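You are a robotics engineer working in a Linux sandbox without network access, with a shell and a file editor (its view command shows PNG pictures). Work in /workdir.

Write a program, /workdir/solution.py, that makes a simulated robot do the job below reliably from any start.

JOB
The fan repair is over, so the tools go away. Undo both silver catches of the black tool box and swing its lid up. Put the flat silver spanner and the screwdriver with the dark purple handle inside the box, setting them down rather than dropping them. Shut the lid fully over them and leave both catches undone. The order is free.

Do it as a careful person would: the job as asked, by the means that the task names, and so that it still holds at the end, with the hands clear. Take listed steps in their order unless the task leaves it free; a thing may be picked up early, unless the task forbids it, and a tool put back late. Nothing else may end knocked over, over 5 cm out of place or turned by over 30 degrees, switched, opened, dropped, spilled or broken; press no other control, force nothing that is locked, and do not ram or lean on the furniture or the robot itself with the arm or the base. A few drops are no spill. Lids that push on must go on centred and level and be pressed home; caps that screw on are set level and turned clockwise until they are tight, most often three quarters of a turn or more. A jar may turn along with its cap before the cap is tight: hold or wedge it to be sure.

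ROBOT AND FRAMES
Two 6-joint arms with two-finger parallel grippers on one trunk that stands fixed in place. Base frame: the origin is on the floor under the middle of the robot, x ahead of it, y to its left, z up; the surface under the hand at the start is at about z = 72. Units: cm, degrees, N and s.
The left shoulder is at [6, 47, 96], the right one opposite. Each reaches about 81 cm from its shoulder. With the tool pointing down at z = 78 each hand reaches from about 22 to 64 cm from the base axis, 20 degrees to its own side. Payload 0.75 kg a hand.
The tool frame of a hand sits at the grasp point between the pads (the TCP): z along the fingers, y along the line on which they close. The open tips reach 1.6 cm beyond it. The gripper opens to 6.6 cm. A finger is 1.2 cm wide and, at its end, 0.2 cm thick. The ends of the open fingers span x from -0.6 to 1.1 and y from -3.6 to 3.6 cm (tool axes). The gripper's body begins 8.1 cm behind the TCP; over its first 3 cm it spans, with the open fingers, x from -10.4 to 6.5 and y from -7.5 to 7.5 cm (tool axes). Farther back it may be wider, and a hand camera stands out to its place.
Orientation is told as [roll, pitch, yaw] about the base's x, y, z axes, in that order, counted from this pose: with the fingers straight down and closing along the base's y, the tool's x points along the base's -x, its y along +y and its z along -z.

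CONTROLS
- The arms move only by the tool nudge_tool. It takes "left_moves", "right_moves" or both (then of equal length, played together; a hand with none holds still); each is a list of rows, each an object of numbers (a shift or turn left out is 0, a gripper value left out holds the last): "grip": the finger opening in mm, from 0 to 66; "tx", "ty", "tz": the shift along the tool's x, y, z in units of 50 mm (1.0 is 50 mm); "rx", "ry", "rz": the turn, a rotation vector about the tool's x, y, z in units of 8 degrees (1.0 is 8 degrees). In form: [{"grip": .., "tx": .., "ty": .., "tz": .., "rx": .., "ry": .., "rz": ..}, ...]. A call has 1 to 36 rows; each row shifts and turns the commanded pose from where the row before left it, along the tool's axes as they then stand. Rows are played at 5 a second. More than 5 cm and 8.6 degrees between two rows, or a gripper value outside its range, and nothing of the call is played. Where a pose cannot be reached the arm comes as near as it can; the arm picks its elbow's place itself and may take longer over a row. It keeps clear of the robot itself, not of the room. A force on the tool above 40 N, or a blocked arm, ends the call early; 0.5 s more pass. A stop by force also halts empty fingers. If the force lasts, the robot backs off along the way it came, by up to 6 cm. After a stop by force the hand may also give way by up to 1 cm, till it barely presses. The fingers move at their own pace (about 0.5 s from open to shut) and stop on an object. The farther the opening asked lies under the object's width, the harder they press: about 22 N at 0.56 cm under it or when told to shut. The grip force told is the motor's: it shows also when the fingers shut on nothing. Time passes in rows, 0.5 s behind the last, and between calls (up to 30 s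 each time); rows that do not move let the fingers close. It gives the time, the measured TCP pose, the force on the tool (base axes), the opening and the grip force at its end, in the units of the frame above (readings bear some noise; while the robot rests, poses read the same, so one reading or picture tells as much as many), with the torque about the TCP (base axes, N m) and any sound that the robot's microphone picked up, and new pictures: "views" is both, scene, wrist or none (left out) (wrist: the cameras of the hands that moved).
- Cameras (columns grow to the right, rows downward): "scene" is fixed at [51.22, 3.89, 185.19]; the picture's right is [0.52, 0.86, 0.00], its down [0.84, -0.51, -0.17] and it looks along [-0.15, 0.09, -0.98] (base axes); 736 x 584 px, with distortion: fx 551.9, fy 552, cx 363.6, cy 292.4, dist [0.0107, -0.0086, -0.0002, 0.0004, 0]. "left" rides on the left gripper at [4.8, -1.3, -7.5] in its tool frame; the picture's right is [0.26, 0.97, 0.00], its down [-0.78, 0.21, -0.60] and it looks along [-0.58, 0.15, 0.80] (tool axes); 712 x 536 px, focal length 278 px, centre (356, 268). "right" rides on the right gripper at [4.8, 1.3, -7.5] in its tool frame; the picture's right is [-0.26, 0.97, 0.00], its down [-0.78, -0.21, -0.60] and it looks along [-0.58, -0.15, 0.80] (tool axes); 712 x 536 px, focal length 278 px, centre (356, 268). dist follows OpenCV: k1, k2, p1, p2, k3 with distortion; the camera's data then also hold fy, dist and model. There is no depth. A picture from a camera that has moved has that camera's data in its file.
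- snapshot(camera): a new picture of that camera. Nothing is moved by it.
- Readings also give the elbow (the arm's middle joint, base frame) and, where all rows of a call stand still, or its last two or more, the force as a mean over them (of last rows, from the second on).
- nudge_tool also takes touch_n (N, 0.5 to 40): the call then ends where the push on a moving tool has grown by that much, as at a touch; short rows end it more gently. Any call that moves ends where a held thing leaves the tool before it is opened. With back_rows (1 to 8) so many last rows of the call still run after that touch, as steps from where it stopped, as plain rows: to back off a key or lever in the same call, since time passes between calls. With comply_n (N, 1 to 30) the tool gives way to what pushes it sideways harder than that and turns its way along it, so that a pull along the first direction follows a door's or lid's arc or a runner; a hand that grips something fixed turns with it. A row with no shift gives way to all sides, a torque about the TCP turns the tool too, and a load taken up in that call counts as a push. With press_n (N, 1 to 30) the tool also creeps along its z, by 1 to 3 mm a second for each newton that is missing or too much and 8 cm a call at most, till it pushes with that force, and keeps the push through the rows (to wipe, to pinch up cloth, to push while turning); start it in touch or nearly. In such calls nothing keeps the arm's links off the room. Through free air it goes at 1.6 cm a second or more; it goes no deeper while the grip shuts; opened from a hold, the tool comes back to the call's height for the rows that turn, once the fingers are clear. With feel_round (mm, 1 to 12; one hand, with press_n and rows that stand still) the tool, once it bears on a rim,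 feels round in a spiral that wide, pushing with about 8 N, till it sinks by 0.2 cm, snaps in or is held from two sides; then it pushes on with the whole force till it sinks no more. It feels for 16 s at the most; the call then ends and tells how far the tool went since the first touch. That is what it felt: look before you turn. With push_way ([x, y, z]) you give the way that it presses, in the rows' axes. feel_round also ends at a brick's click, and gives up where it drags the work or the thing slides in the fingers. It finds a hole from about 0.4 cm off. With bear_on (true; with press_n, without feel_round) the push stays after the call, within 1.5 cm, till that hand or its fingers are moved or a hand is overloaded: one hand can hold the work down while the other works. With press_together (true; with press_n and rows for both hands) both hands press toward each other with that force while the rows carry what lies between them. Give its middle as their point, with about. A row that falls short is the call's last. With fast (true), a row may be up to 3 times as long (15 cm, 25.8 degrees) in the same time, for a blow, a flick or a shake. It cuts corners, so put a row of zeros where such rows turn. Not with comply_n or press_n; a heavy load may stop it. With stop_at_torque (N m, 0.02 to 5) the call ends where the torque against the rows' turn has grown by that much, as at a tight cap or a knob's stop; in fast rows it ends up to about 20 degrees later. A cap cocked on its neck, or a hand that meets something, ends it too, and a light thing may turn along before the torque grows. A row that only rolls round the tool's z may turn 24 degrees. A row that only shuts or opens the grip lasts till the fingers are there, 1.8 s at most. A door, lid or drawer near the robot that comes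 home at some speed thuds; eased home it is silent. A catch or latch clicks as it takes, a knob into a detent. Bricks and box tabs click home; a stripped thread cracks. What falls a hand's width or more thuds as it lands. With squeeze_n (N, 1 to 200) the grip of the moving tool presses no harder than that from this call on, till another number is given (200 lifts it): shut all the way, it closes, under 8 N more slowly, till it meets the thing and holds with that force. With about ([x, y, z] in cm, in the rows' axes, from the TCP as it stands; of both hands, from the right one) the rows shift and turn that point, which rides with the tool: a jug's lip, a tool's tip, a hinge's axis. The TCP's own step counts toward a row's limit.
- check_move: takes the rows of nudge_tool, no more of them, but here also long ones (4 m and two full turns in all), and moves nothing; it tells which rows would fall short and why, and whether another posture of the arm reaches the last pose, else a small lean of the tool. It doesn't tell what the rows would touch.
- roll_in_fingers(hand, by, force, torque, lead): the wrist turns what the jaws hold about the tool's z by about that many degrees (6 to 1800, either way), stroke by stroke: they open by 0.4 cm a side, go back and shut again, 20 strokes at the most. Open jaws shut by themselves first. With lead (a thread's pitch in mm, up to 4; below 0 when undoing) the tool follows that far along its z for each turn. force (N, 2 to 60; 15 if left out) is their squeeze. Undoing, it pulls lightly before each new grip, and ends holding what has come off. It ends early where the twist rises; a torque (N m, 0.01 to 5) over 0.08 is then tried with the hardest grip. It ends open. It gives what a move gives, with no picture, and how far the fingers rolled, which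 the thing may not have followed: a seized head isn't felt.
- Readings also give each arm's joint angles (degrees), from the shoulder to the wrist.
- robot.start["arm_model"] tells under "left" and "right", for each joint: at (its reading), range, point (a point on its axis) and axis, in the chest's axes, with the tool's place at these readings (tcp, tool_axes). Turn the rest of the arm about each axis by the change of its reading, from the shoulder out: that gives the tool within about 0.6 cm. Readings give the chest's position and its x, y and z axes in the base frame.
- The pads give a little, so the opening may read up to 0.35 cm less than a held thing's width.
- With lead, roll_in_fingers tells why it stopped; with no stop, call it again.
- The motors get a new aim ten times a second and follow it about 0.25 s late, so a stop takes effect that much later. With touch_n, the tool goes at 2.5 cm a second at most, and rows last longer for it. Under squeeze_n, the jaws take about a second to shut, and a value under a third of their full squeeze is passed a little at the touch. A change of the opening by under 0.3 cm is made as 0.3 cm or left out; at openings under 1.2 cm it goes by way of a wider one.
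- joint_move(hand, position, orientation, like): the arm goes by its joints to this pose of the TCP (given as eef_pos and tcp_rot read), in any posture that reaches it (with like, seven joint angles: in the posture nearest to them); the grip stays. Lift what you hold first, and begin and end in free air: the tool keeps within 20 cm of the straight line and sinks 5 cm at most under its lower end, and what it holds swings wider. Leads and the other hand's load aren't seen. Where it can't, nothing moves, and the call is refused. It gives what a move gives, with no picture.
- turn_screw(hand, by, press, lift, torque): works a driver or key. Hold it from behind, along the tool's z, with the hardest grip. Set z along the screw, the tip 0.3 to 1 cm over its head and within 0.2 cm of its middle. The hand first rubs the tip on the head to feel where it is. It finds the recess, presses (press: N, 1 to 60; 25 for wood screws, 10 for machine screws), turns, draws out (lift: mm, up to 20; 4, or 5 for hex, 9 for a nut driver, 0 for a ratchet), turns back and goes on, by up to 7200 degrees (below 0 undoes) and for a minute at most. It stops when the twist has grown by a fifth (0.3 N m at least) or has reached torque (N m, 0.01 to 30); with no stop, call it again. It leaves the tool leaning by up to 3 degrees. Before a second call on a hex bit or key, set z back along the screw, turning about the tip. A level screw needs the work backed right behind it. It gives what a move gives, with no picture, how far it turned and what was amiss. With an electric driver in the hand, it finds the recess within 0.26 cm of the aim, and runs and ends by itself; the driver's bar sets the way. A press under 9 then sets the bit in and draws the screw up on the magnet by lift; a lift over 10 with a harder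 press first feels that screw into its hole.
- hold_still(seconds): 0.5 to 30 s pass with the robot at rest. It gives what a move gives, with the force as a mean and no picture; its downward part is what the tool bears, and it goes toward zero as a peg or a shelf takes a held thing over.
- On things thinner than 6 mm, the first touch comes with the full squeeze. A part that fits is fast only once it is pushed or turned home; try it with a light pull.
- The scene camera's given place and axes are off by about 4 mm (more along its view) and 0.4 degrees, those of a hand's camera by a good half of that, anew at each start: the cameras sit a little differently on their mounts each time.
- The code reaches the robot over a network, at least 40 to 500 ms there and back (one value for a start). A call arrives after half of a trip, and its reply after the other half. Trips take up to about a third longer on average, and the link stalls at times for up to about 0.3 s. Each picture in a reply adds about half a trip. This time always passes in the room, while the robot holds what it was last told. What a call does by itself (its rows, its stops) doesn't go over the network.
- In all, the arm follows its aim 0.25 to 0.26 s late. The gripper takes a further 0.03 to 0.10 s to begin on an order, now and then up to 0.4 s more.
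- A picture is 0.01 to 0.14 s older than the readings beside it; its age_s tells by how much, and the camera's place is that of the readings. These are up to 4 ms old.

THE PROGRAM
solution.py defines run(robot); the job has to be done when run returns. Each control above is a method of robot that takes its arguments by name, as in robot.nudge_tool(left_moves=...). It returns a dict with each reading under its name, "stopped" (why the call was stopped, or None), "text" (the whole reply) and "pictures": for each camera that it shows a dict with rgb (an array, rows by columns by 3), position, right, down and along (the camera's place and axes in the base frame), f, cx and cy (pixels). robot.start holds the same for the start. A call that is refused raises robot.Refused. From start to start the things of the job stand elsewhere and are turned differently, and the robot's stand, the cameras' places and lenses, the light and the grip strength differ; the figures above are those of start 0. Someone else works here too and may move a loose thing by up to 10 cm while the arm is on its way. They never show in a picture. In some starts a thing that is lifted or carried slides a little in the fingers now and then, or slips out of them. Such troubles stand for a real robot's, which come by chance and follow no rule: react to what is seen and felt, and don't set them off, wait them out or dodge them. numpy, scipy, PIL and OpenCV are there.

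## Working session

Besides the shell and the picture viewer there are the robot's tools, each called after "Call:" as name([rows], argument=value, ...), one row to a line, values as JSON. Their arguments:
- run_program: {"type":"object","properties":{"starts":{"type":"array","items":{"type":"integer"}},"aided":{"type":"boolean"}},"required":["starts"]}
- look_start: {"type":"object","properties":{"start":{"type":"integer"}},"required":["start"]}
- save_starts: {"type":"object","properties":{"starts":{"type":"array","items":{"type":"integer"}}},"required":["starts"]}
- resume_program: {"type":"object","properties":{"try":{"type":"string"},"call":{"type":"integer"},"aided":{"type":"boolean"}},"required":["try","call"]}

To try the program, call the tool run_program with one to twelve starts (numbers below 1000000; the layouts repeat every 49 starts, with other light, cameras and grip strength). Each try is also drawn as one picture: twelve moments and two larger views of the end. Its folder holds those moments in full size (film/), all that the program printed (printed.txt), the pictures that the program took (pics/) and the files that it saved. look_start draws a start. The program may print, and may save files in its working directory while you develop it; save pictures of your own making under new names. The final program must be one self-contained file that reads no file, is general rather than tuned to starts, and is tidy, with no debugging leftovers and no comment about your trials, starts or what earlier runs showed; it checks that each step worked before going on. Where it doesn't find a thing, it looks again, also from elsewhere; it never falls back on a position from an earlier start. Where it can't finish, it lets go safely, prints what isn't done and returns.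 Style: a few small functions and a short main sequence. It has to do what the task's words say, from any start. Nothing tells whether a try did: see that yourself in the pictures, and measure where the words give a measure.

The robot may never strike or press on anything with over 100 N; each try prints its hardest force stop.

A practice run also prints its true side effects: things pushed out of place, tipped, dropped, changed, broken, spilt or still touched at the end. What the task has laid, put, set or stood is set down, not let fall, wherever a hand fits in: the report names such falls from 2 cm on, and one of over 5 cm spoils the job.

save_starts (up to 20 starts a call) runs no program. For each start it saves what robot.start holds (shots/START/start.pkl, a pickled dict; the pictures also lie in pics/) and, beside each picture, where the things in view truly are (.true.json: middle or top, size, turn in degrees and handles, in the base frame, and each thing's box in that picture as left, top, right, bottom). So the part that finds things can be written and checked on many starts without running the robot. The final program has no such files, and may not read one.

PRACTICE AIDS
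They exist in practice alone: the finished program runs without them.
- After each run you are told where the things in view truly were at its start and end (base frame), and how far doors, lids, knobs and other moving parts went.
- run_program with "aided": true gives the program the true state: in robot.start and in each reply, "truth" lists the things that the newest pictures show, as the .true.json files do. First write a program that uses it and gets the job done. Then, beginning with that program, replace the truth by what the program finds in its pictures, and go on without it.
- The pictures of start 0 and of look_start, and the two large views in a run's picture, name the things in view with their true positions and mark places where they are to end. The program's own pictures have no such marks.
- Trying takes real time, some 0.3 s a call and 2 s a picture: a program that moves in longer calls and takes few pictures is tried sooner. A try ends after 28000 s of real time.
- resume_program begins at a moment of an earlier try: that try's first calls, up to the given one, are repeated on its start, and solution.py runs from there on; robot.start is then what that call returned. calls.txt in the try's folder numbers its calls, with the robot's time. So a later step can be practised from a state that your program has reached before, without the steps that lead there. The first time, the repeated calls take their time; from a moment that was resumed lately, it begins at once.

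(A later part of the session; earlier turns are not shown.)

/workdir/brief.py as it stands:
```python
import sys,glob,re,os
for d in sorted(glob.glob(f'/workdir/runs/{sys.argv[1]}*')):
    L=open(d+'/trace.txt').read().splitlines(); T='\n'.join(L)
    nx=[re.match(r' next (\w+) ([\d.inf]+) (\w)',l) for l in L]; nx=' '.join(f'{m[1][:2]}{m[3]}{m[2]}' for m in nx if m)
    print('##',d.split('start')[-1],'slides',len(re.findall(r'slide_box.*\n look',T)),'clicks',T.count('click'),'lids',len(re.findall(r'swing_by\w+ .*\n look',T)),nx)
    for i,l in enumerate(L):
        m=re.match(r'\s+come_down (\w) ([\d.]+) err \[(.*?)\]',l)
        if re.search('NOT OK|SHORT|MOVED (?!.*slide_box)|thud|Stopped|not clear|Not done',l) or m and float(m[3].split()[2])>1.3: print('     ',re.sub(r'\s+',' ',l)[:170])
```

Call:
run_program(starts=[349,355,359,367,372,376,373,379,382,386,368,366], aided=true)

```text
start 349: the program ran to its end; ended at 617 s after 177 calls; force stops 0; side effects: none; picture: runs/060_start349/film.png
truly, at the start (base frame, cm): left tool box catch middle [58.8, -18.1, 84.3], turned to 0.0 degrees (shut 0.0, open 100.0); right tool box catch middle [57.1, 4.2, 84.3], turned to 0.0 degrees (shut 0.0, open 100.0); tool box lid middle [46.8, -7.8, 88.7], turned to -0.0 degrees (shut 0.0, open 105.0); spanner middle [28.7, 28.6, 72.4], turned 39.0 degrees; tool box middle [46.7, -7.8, 78.1], turned 94.0 degrees; cross-head screwdriver middle [25.4, 2.3, 73.5], turned -85.0 degrees
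truly, at the end (base frame, cm): left tool box catch middle [60.3, -16.0, 81.4], turned to 100.0 degrees (shut 0.0, open 100.0); right tool box catch middle [56.2, 6.0, 81.4], turned to 100.0 degrees (shut 0.0, open 100.0); tool box lid middle [46.0, -7.2, 88.7], turned to -0.0 degrees (shut 0.0, open 105.0); spanner middle [43.2, 0.6, 72.8], turned 100.0 degrees; tool box middle [46.0, -7.3, 78.1], turned 100.0 degrees; cross-head screwdriver middle [42.7, -2.7, 74.3], turned -97.0 degrees
truly, parts that move: left tool box catch turns from 0 (shut) to 100 (open) degrees: 0 at the start, 0 to 100 on the way, 100 at the end; right tool box catch turns from 0 (shut) to 100 (open) degrees: 0 at the start, 0 to 100 on the way, 100 at the end; tool box lid turns from 0 (shut) to 105 (open) degrees: -0 at the start, -0 to 105 on the way, -0 at the end; right table drawer slides from 0 (shut) to 300 (open) mm: 0 at the start, 0 to 0 on the way, 0 at the end; rim ring clip turns from 0 (shut) to 80 (open) degrees: 80 at the start, 80 to 80 on the way, 80 at the end
Both tools are in the box, the lid is shut and the catches are undone.

start 355: the program ran to its end; ended at 778 s after 227 calls; force stops 0; side effects: none; picture: runs/060_start355/film.png
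truly, at the start (base frame, cm): left tool box catch middle [58.0, -15.2, 84.3], turned to 0.0 degrees (shut 0.0, open 100.0); right tool box catch middle [55.7, 7.1, 84.3], turned to 0.0 degrees (shut 0.0, open 100.0); tool box lid middle [45.7, -5.2, 88.7], turned to -0.0 degrees (shut 0.0, open 105.0); spanner middle [25.7, 26.4, 72.4], turned -95.0 degrees; tool box middle [45.6, -5.2, 78.1], turned 96.0 degrees; cross-head screwdriver middle [27.4, 3.9, 73.5], turned 107.0 degrees
truly, at the end (base frame, cm): left tool box catch middle [59.6, -12.4, 81.4], turned to 100.0 degrees (shut 0.0, open 100.0); right tool box catch middle [54.0, 9.3, 81.4], turned to 100.0 degrees (shut 0.0, open 100.0); tool box lid middle [44.7, -4.7, 88.7], turned to -0.0 degrees (shut 0.0, open 105.0); spanner middle [44.7, -6.9, 72.8], turned 164.0 degrees; tool box middle [44.7, -4.7, 78.1], turned 105.0 degrees; cross-head screwdriver middle [42.3, -7.7, 74.1], turned -105.0 degrees
truly, parts that move: left tool box catch turns from 0 (shut) to 100 (open) degrees: 0 at the start, 0 to 100 on the way, 100 at the end; right tool box catch turns from 0 (shut) to 100 (open) degrees: 0 at the start, 0 to 100 on the way, 100 at the end; tool box lid turns from 0 (shut) to 105 (open) degrees: -0 at the start, -0 to 105 on the way, -0 at the end; right table drawer slides from 0 (shut) to 300 (open) mm: 0 at the start, 0 to 0 on the way, 0 at the end; rim ring clip turns from 0 (shut) to 80 (open) degrees: 80 at the start, 80 to 80 on the way, 80 at the end
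Both tools are in the box, the lid is shut and the catches are undone.

start 359: the program ran to its end; ended at 603 s after 173 calls; force stops 0; side effects: none; picture: runs/060_start359/film.png
truly, at the start (base frame, cm): left tool box catch middle [60.7, -10.9, 84.3], turned to 0.0 degrees (shut 0.0, open 100.0); right tool box catch middle [56.5, 11.1, 84.3], turned to 0.0 degrees (shut 0.0, open 100.0); tool box lid middle [47.6, -2.0, 88.7], turned to -0.0 degrees (shut 0.0, open 105.0); spanner middle [28.7, 36.6, 72.4], turned -128.0 degrees; tool box middle [47.5, -2.0, 78.1], turned 101.0 degrees; cross-head screwdriver middle [28.1, 12.4, 73.5], turned 84.0 degrees
truly, at the end (base frame, cm): left tool box catch middle [61.5, -8.6, 81.4], turned to 100.0 degrees (shut 0.0, open 100.0); right tool box catch middle [55.4, 13.0, 81.4], turned to 100.0 degrees (shut 0.0, open 100.0); tool box lid middle [46.5, -1.2, 88.7], turned to -0.0 degrees (shut 0.0, open 105.0); spanner middle [46.6, -3.0, 72.8], turned -14.0 degrees; tool box middle [46.4, -1.3, 78.1], turned 106.0 degrees; cross-head screwdriver middle [43.5, 4.5, 73.6], turned 107.0 degrees
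truly, parts that move: left tool box catch turns from 0 (shut) to 100 (open) degrees: 0 at the start, 0 to 100 on the way, 100 at the end; right tool box catch turns from 0 (shut) to 100 (open) degrees: 0 at the start, 0 to 100 on the way, 100 at the end; tool box lid turns from 0 (shut) to 105 (open) degrees: -0 at the start, -0 to 105 on the way, -0 at the end; rim ring clip turns from 0 (shut) to 80 (open) degrees: 80 at the start, 80 to 80 on the way, 80 at the end
Both tools are in the box, the lid is shut and the catches are undone.

start 367: the program ran to its end; ended at 301 s after 89 calls; force stops 0; side effects: none; picture: runs/060_start367/film.png
truly, at the start (base frame, cm): left tool box catch middle [56.0, -15.8, 84.3], turned to 0.0 degrees (shut 0.0, open 100.0); right tool box catch middle [56.0, 6.6, 84.3], turned to 0.0 degrees (shut 0.0, open 100.0); tool box lid middle [44.8, -4.5, 88.7], turned to -0.0 degrees (shut 0.0, open 105.0); spanner middle [36.5, 30.4, 72.4], turned -79.0 degrees; tool box middle [44.7, -4.5, 78.1], turned 90.0 degrees; cross-head screwdriver middle [21.6, -7.4, 73.5], turned -93.0 degrees
truly, at the end (base frame, cm): left tool box catch middle [56.0, -15.8, 84.3], turned to 0.0 degrees (shut 0.0, open 100.0); right tool box catch middle [56.0, 6.6, 84.3], turned to 0.0 degrees (shut 0.0, open 100.0); tool box lid middle [44.8, -4.5, 88.7], turned to -0.0 degrees (shut 0.0, open 105.0); spanner middle [36.5, 30.4, 72.4], turned -79.0 degrees; tool box middle [44.7, -4.5, 78.1], turned 90.0 degrees; cross-head screwdriver middle [21.6, -7.4, 73.5], turned -93.0 degrees
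truly, parts that move: left tool box catch turns from 0 (shut) to 100 (open) degrees: 0 at the start, 0 to 0 on the way, 0 at the end; right tool box catch turns from 0 (shut) to 100 (open) degrees: 0 at the start, 0 to 0 on the way, 0 at the end; tool box lid turns from 0 (shut) to 105 (open) degrees: -0 at the start, -0 to -0 on the way, -0 at the end
Stopped: a catch did not come undone. Not done: undo the catches, open the lid, put the tools in, shut the lid.

start 372: the program ran to its end; ended at 534 s after 169 calls; force stops 0; side effects: none; picture: runs/060_start372/film.png
truly, at the start (base frame, cm): left tool box catch middle [56.3, -8.5, 84.3], turned to 0.0 degrees (shut 0.0, open 100.0); right tool box catch middle [59.8, 13.6, 84.3], turned to 0.0 degrees (shut 0.0, open 100.0); tool box lid middle [47.0, 4.3, 88.7], turned to -0.0 degrees (shut 0.0, open 105.0); spanner middle [43.5, 42.4, 72.4], turned 103.0 degrees; tool box middle [46.9, 4.3, 78.1], turned 81.0 degrees; cross-head screwdriver middle [25.1, 17.6, 73.5], turned 86.0 degrees
truly, at the end (base frame, cm): left tool box catch middle [58.1, -7.2, 81.4], turned to 100.0 degrees (shut 0.0, open 100.0); right tool box catch middle [59.5, 15.2, 81.4], turned to 100.0 degrees (shut 0.0, open 100.0); tool box lid middle [46.4, 4.7, 88.7], turned to -0.0 degrees (shut 0.0, open 105.0); spanner middle [46.8, 13.3, 72.8], turned -93.0 degrees; tool box middle [46.3, 4.8, 78.1], turned 86.0 degrees; cross-head screwdriver middle [44.8, 10.3, 73.7], turned -82.0 degrees
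truly, parts that move: left tool box catch turns from 0 (shut) to 100 (open) degrees: 0 at the start, 0 to 100 on the way, 100 at the end; right tool box catch turns from 0 (shut) to 100 (open) degrees: 0 at the start, 0 to 100 on the way, 100 at the end; tool box lid turns from 0 (shut) to 105 (open) degrees: -0 at the start, -0 to 105 on the way, -0 at the end; right table drawer slides from 0 (shut) to 300 (open) mm: 0 at the start, 0 to 0 on the way, 0 at the end; rim ring clip turns from 0 (shut) to 80 (open) degrees: 80 at the start, 80 to 80 on the way, 80 at the end
Both tools are in the box, the lid is shut and the catches are undone.

start 376: the program ran to its end; ended at 585 s after 188 calls; force stops 0; side effects: none; picture: runs/060_start376/film.png
truly, at the start (base frame, cm): left tool box catch middle [39.4, -1.5, 84.3], turned to 0.0 degrees (shut 0.0, open 100.0); right tool box catch middle [42.0, -23.7, 84.3], turned to 0.0 degrees (shut 0.0, open 100.0); tool box lid middle [51.8, -11.3, 88.7], turned to -0.0 degrees (shut 0.0, open 105.0); spanner middle [50.8, 26.7, 72.4], turned -98.0 degrees; tool box middle [51.9, -11.3, 78.1], turned -83.0 degrees; cross-head screwdriver middle [35.0, -3.9, 73.5], turned -90.0 degrees
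truly, at the end (base frame, cm): left tool box catch middle [41.6, 0.7, 81.4], turned to 100.0 degrees (shut 0.0, open 100.0); right tool box catch middle [39.7, -21.6, 81.4], turned to 100.0 degrees (shut 0.0, open 100.0); tool box lid middle [53.1, -11.6, 88.7], turned to -0.0 degrees (shut 0.0, open 105.0); spanner middle [53.7, -11.0, 72.8], turned 162.0 degrees; tool box middle [53.1, -11.6, 78.1], turned -95.0 degrees
truly, parts that move: left tool box catch turns from 0 (shut) to 100 (open) degrees: 0 at the start, 0 to 100 on the way, 100 at the end; right tool box catch turns from 0 (shut) to 100 (open) degrees: 0 at the start, 0 to 100 on the way, 100 at the end; tool box lid turns from 0 (shut) to 105 (open) degrees: -0 at the start, -0 to 105 on the way, -0 at the end; right table drawer slides from 0 (shut) to 300 (open) mm: 0 at the start, 0 to 0 on the way, 0 at the end; left table drawer slides from 0 (shut) to 300 (open) mm: 0 at the start, 0 to 0 on the way, 0 at the end; rim ring clip turns from 0 (shut) to 80 (open) degrees: 80 at the start, 80 to 80 on the way, 80 at the end
Both tools are in the box, the lid is shut and the catches are undone.

start 373: the program ran to its end; ended at 1943 s after 568 calls; force stops 0; side effects: none; picture: runs/060_start373/film.png
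truly, at the start (base frame, cm): left tool box catch middle [44.6, 11.2, 84.3], turned to 0.0 degrees (shut 0.0, open 100.0); right tool box catch middle [44.6, -11.2, 84.3], turned to 0.0 degrees (shut 0.0, open 100.0); tool box lid middle [55.8, 0.0, 88.7], turned to -0.0 degrees (shut 0.0, open 105.0); spanner middle [46.7, 40.9, 72.4], turned 104.0 degrees; tool box middle [55.9, 0.0, 78.1], turned -90.0 degrees; cross-head screwdriver middle [36.0, 6.3, 73.5], turned 72.0 degrees
truly, at the end (base frame, cm): left tool box catch middle [47.1, 12.4, 81.4], turned to 100.0 degrees (shut 0.0, open 100.0); right tool box catch middle [43.9, -9.7, 81.4], turned to 100.0 degrees (shut 0.0, open 100.0); tool box lid middle [75.3, -2.9, 93.8], turned to 105.0 degrees (shut 0.0, open 105.0); spanner middle [46.7, 40.9, 72.4], turned 104.0 degrees; tool box middle [57.9, -0.4, 78.1], turned -98.0 degrees; cross-head screwdriver middle [56.9, -6.9, 73.7], turned 94.0 degrees
truly, parts that move: left tool box catch turns from 0 (shut) to 100 (open) degrees: 0 at the start, 0 to 100 on the way, 100 at the end; right tool box catch turns from 0 (shut) to 100 (open) degrees: 0 at the start, 0 to 100 on the way, 100 at the end; tool box lid turns from 0 (shut) to 105 (open) degrees: -0 at the start, -0 to 105 on the way, 105 at the end; right table drawer slides from 0 (shut) to 300 (open) mm: 0 at the start, 0 to 0 on the way, 0 at the end
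Stopped: the spanner could not be brought into the box. Not done: put the tools in, shut the lid.

start 379: the program ran to its end; ended at 414 s after 117 calls; force stops 0; side effects: none; picture: runs/060_start379/film.png
truly, at the start (base frame, cm): left tool box catch middle [44.6, 11.2, 84.3], turned to 0.0 degrees (shut 0.0, open 100.0); right tool box catch middle [44.6, -11.2, 84.3], turned to 0.0 degrees (shut 0.0, open 100.0); tool box lid middle [55.8, 0.0, 88.7], turned to -0.0 degrees (shut 0.0, open 105.0); spanner middle [33.5, 25.2, 72.4], turned 89.0 degrees; tool box middle [55.9, 0.0, 78.1], turned -90.0 degrees; cross-head screwdriver middle [34.1, 3.9, 73.5], turned 75.0 degrees
truly, at the end (base frame, cm): left tool box catch middle [43.1, 11.7, 81.4], turned to 100.0 degrees (shut 0.0, open 100.0); right tool box catch middle [43.1, -10.7, 81.4], turned to 100.0 degrees (shut 0.0, open 100.0); tool box lid middle [55.6, 0.5, 88.7], turned to -0.0 degrees (shut 0.0, open 105.0); spanner middle [55.9, 1.7, 72.8], turned -15.0 degrees; tool box middle [55.6, 0.6, 78.1], turned -90.0 degrees
truly, parts that move: left tool box catch turns from 0 (shut) to 100 (open) degrees: 0 at the start, 0 to 100 on the way, 100 at the end; right tool box catch turns from 0 (shut) to 100 (open) degrees: 0 at the start, 0 to 100 on the way, 100 at the end; tool box lid turns from 0 (shut) to 105 (open) degrees: -0 at the start, -0 to 105 on the way, -0 at the end; right table drawer slides from 0 (shut) to 300 (open) mm: 0 at the start, 0 to 0 on the way, 0 at the end
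Both tools are in the box, the lid is shut and the catches are undone.

start 382: the program ran to its end; ended at 429 s after 123 calls; force stops 0; side effects: none; picture: runs/060_start382/film.png
truly, at the start (base frame, cm): left tool box catch middle [44.6, 11.2, 84.3], turned to 0.0 degrees (shut 0.0, open 100.0); right tool box catch middle [44.6, -11.2, 84.3], turned to 0.0 degrees (shut 0.0, open 100.0); tool box lid middle [55.8, 0.0, 88.7], turned to -0.0 degrees (shut 0.0, open 105.0); spanner middle [37.2, 40.0, 72.4], turned 92.0 degrees; tool box middle [55.9, 0.0, 78.1], turned -90.0 degrees; cross-head screwdriver middle [36.2, 12.4, 73.5], turned 102.0 degrees
truly, at the end (base frame, cm): left tool box catch middle [43.0, 10.5, 81.4], turned to 100.0 degrees (shut 0.0, open 100.0); right tool box catch middle [42.9, -11.9, 81.4], turned to 100.0 degrees (shut 0.0, open 100.0); tool box lid middle [55.4, -0.8, 88.7], turned to -0.0 degrees (shut 0.0, open 105.0); spanner middle [55.1, 0.5, 72.8], turned -14.0 degrees; tool box middle [55.5, -0.8, 78.1], turned -90.0 degrees
truly, parts that move: left tool box catch turns from 0 (shut) to 100 (open) degrees: 0 at the start, 0 to 100 on the way, 100 at the end; right tool box catch turns from 0 (shut) to 100 (open) degrees: 0 at the start, 0 to 100 on the way, 100 at the end; tool box lid turns from 0 (shut) to 105 (open) degrees: -0 at the start, -0 to 105 on the way, -0 at the end; right table drawer slides from 0 (shut) to 300 (open) mm: 0 at the start, 0 to 0 on the way, 0 at the end; rim ring clip turns from 0 (shut) to 80 (open) degrees: 80 at the start, 80 to 80 on the way, 80 at the end
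Both tools are in the box, the lid is shut and the catches are undone.

start 386: the program ran to its end; ended at 471 s after 136 calls; force stops 0; side effects: none; picture: runs/060_start386/film.png
truly, at the start (base frame, cm): left tool box catch middle [44.6, 11.2, 84.3], turned to 0.0 degrees (shut 0.0, open 100.0); right tool box catch middle [44.6, -11.2, 84.3], turned to 0.0 degrees (shut 0.0, open 100.0); tool box lid middle [55.8, 0.0, 88.7], turned to -0.0 degrees (shut 0.0, open 105.0); spanner middle [40.2, 35.8, 72.4], turned 158.0 degrees; tool box middle [55.9, 0.0, 78.1], turned -90.0 degrees; cross-head screwdriver middle [34.9, 9.4, 73.5], turned 140.0 degrees
truly, at the end (base frame, cm): left tool box catch middle [42.9, 10.3, 81.4], turned to 100.0 degrees (shut 0.0, open 100.0); right tool box catch middle [43.0, -12.1, 81.4], turned to 100.0 degrees (shut 0.0, open 100.0); tool box lid middle [55.4, -0.8, 88.7], turned to -0.0 degrees (shut 0.0, open 105.0); spanner middle [57.1, -10.4, 72.8], turned 93.0 degrees; tool box middle [55.5, -0.8, 78.1], turned -90.0 degrees; cross-head screwdriver middle [58.6, -5.9, 74.2], turned 74.0 degrees
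truly, parts that move: left tool box catch turns from 0 (shut) to 100 (open) degrees: 0 at the start, 0 to 100 on the way, 100 at the end; right tool box catch turns from 0 (shut) to 100 (open) degrees: 0 at the start, 0 to 100 on the way, 100 at the end; tool box lid turns from 0 (shut) to 105 (open) degrees: -0 at the start, -0 to 105 on the way, -0 at the end; right table drawer slides from 0 (shut) to 300 (open) mm: 0 at the start, 0 to 0 on the way, 0 at the end; rim ring clip turns from 0 (shut) to 80 (open) degrees: 80 at the start, 80 to 80 on the way, 80 at the end
Both tools are in the box, the lid is shut and the catches are undone.

start 368: the program ran to its end; ended at 498 s after 145 calls; force stops 0; side effects: none; picture: runs/060_start368/film.png
truly, at the start (base frame, cm): left tool box catch middle [45.0, 3.8, 84.3], turned to 0.0 degrees (shut 0.0, open 100.0); right tool box catch middle [44.6, -18.6, 84.3], turned to 0.0 degrees (shut 0.0, open 100.0); tool box lid middle [56.0, -7.6, 88.7], turned to -0.0 degrees (shut 0.0, open 105.0); spanner middle [41.8, 22.0, 72.4], turned 94.0 degrees; tool box middle [56.1, -7.6, 78.1], turned -91.0 degrees; cross-head screwdriver middle [31.5, 7.5, 73.5], turned 108.0 degrees
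truly, at the end (base frame, cm): left tool box catch middle [43.3, 3.0, 81.4], turned to 100.0 degrees (shut 0.0, open 100.0); right tool box catch middle [42.6, -19.4, 81.4], turned to 100.0 degrees (shut 0.0, open 100.0); tool box lid middle [55.4, -8.6, 88.7], turned to -0.0 degrees (shut 0.0, open 105.0); spanner middle [56.0, -8.3, 72.8], turned -32.0 degrees; tool box middle [55.5, -8.6, 78.1], turned -92.0 degrees; cross-head screwdriver middle [57.6, -15.5, 73.7], turned -92.0 degrees
truly, parts that move: left tool box catch turns from 0 (shut) to 100 (open) degrees: 0 at the start, 0 to 100 on the way, 100 at the end; right tool box catch turns from 0 (shut) to 100 (open) degrees: 0 at the start, 0 to 100 on the way, 100 at the end; tool box lid turns from 0 (shut) to 105 (open) degrees: -0 at the start, -0 to 105 on the way, -0 at the end; right table drawer slides from 0 (shut) to 300 (open) mm: 0 at the start, 0 to 0 on the way, 0 at the end; left table drawer slides from 0 (shut) to 300 (open) mm: 0 at the start, 0 to 0 on the way, 0 at the end
Both tools are in the box, the lid is shut and the catches are undone.

start 366: the program ran to its end; ended at 499 s after 140 calls; force stops 0; side effects: none; picture: runs/060_start366/film.png
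truly, at the start (base frame, cm): left tool box catch middle [41.3, -1.9, 84.3], turned to 0.0 degrees (shut 0.0, open 100.0); right tool box catch middle [43.8, -24.1, 84.3], turned to 0.0 degrees (shut 0.0, open 100.0); tool box lid middle [53.7, -11.7, 88.7], turned to -0.0 degrees (shut 0.0, open 105.0); spanner middle [48.3, 21.0, 72.4], turned 146.0 degrees; tool box middle [53.8, -11.7, 78.1], turned -84.0 degrees; cross-head screwdriver middle [30.5, -16.3, 73.5], turned -104.0 degrees
truly, at the end (base frame, cm): left tool box catch middle [39.7, -2.5, 81.4], turned to 100.0 degrees (shut 0.0, open 100.0); right tool box catch middle [42.2, -24.8, 81.4], turned to 100.0 degrees (shut 0.0, open 100.0); tool box lid middle [53.3, -12.3, 88.7], turned to -0.0 degrees (shut 0.0, open 105.0); spanner middle [56.7, -13.8, 72.8], turned 83.0 degrees; tool box middle [53.4, -12.3, 78.1], turned -83.0 degrees; cross-head screwdriver middle [53.4, -11.1, 74.7], turned 159.0 degrees
truly, parts that move: left tool box catch turns from 0 (shut) to 100 (open) degrees: 0 at the start, 0 to 100 on the way, 100 at the end; right tool box catch turns from 0 (shut) to 100 (open) degrees: 0 at the start, 0 to 100 on the way, 100 at the end; tool box lid turns from 0 (shut) to 105 (open) degrees: -0 at the start, -0 to 105 on the way, -0 at the end; right table drawer slides from 0 (shut) to 300 (open) mm: 0 at the start, 0 to 0 on the way, 0 at the end; rim ring clip turns from 0 (shut) to 80 (open) degrees: 80 at the start, 80 to 80 on the way, 80 at the end
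Both tools are in the box, the lid is shut and the catches are undone.
```

```bash
cd /workdir; ls; ls runs | tail -15; python brief.py 060 2>&1 | head -120
```

```text
__pycache__
brief.py
crop.py
dev
edlib.py
last.sh
mk.sh
mont.py
old
open.pkl
par.sh
pics
runs
shots
solution.py
src
src_048
src_054
src_before_tidy
start0
sub.py
summ.py
tab.py
v
059_start340
059_start341
059_start342
060_start349
060_start355
060_start359
060_start366
060_start367
060_start368
060_start372
060_start373
060_start376
060_start379
060_start382
060_start386
## 349 slides 4 clicks 2 lids 1 scl8.9 spl8.7 scl9.8
## 355 slides 4 clicks 2 lids 2 scl6.7 spl11.9 spl7.6 scl10.1
## 359 slides 3 clicks 2 lids 1 scl6.6 spl5.7 scl8.1
## 366 slides 0 clicks 2 lids 2 spl18.1 spr9.6 scr5.9
## 367 slides 0 clicks 0 lids 0 
      Stopped: a catch did not come undone. Not done: undo the catches, open the lid, put the tools in, shut the lid.
## 368 slides 0 clicks 2 lids 2 spl17.1 spr7.8 scr9.9
       come_down r 435.0 err [0.7 0.5 1.5] gap 2.47 ner [56.5, -8.3, 72.8] -31.0 t1 ver [58.6, -15.4, 74.0] -91.0 t72 
## 372 slides 3 clicks 2 lids 1 scl8.2 spl10.6 scl12.8
## 373 slides 1 clicks 2 lids 2 spr15.7 spr16.2 spr15.8 spr16.0 spr16.0 spr18.3 spr22.1 spr22.1 spr23.8 spr26.1 spr29.7 spr31.2 scr12.8 spr37.4 spr36.6 spr37.5 spr38.2 spr37.8 spr41.1 spr42.3 spr43.1 spr43.6 spr46.4 spr46.1 spr46.3 spr49.9 spr49.9 spr52.0 spr51.7 spr53.4 spr54.4 spr54.3 spr57.7 spr58.2 spr59.4 spr60.5 spr59.8 spr63.4 spr63.5 spr64.5 spr65.1 spr66.7 spr67.7 spr52.6 spr69.1 spr65.4 spr71.4 spr71.0 spr72.1
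      Stopped: the spanner could not be brought into the box. Not done: put the tools in, shut the lid.
## 376 slides 2 clicks 2 lids 2 scl9.9 spl11.8 spr6.2 scr10.3
       come_down r 502.3 err [0.7 0.5 1.5] gap 2.52 ner [56.5, -10.1, 72.8] 168.0 t1 ver [59.7, -8.3, 74.2] 64.0 t118 
## 379 slides 0 clicks 2 lids 2 spl14.7 scr14.7
## 382 slides 0 clicks 2 lids 2 spl17.5 scr15.1
## 386 slides 0 clicks 2 lids 2 spl17.0 spr11.7 scr18.9
       come_down r 409.8 err [0.5 0.5 1.7] gap 2.48 ner [57.5, -10.4, 72.8] 93.0 t1 ver [59.0, -6.0, 74.5] 76.0 t50 
       swing_by_rim r 461.7 err [ 0. -0.4 -0.3] gap 6.54 l 100.0 r 100.0 lid -0.0 box [55.5, -0.8, 78.1] -90.0 t0 heard: thud 
```

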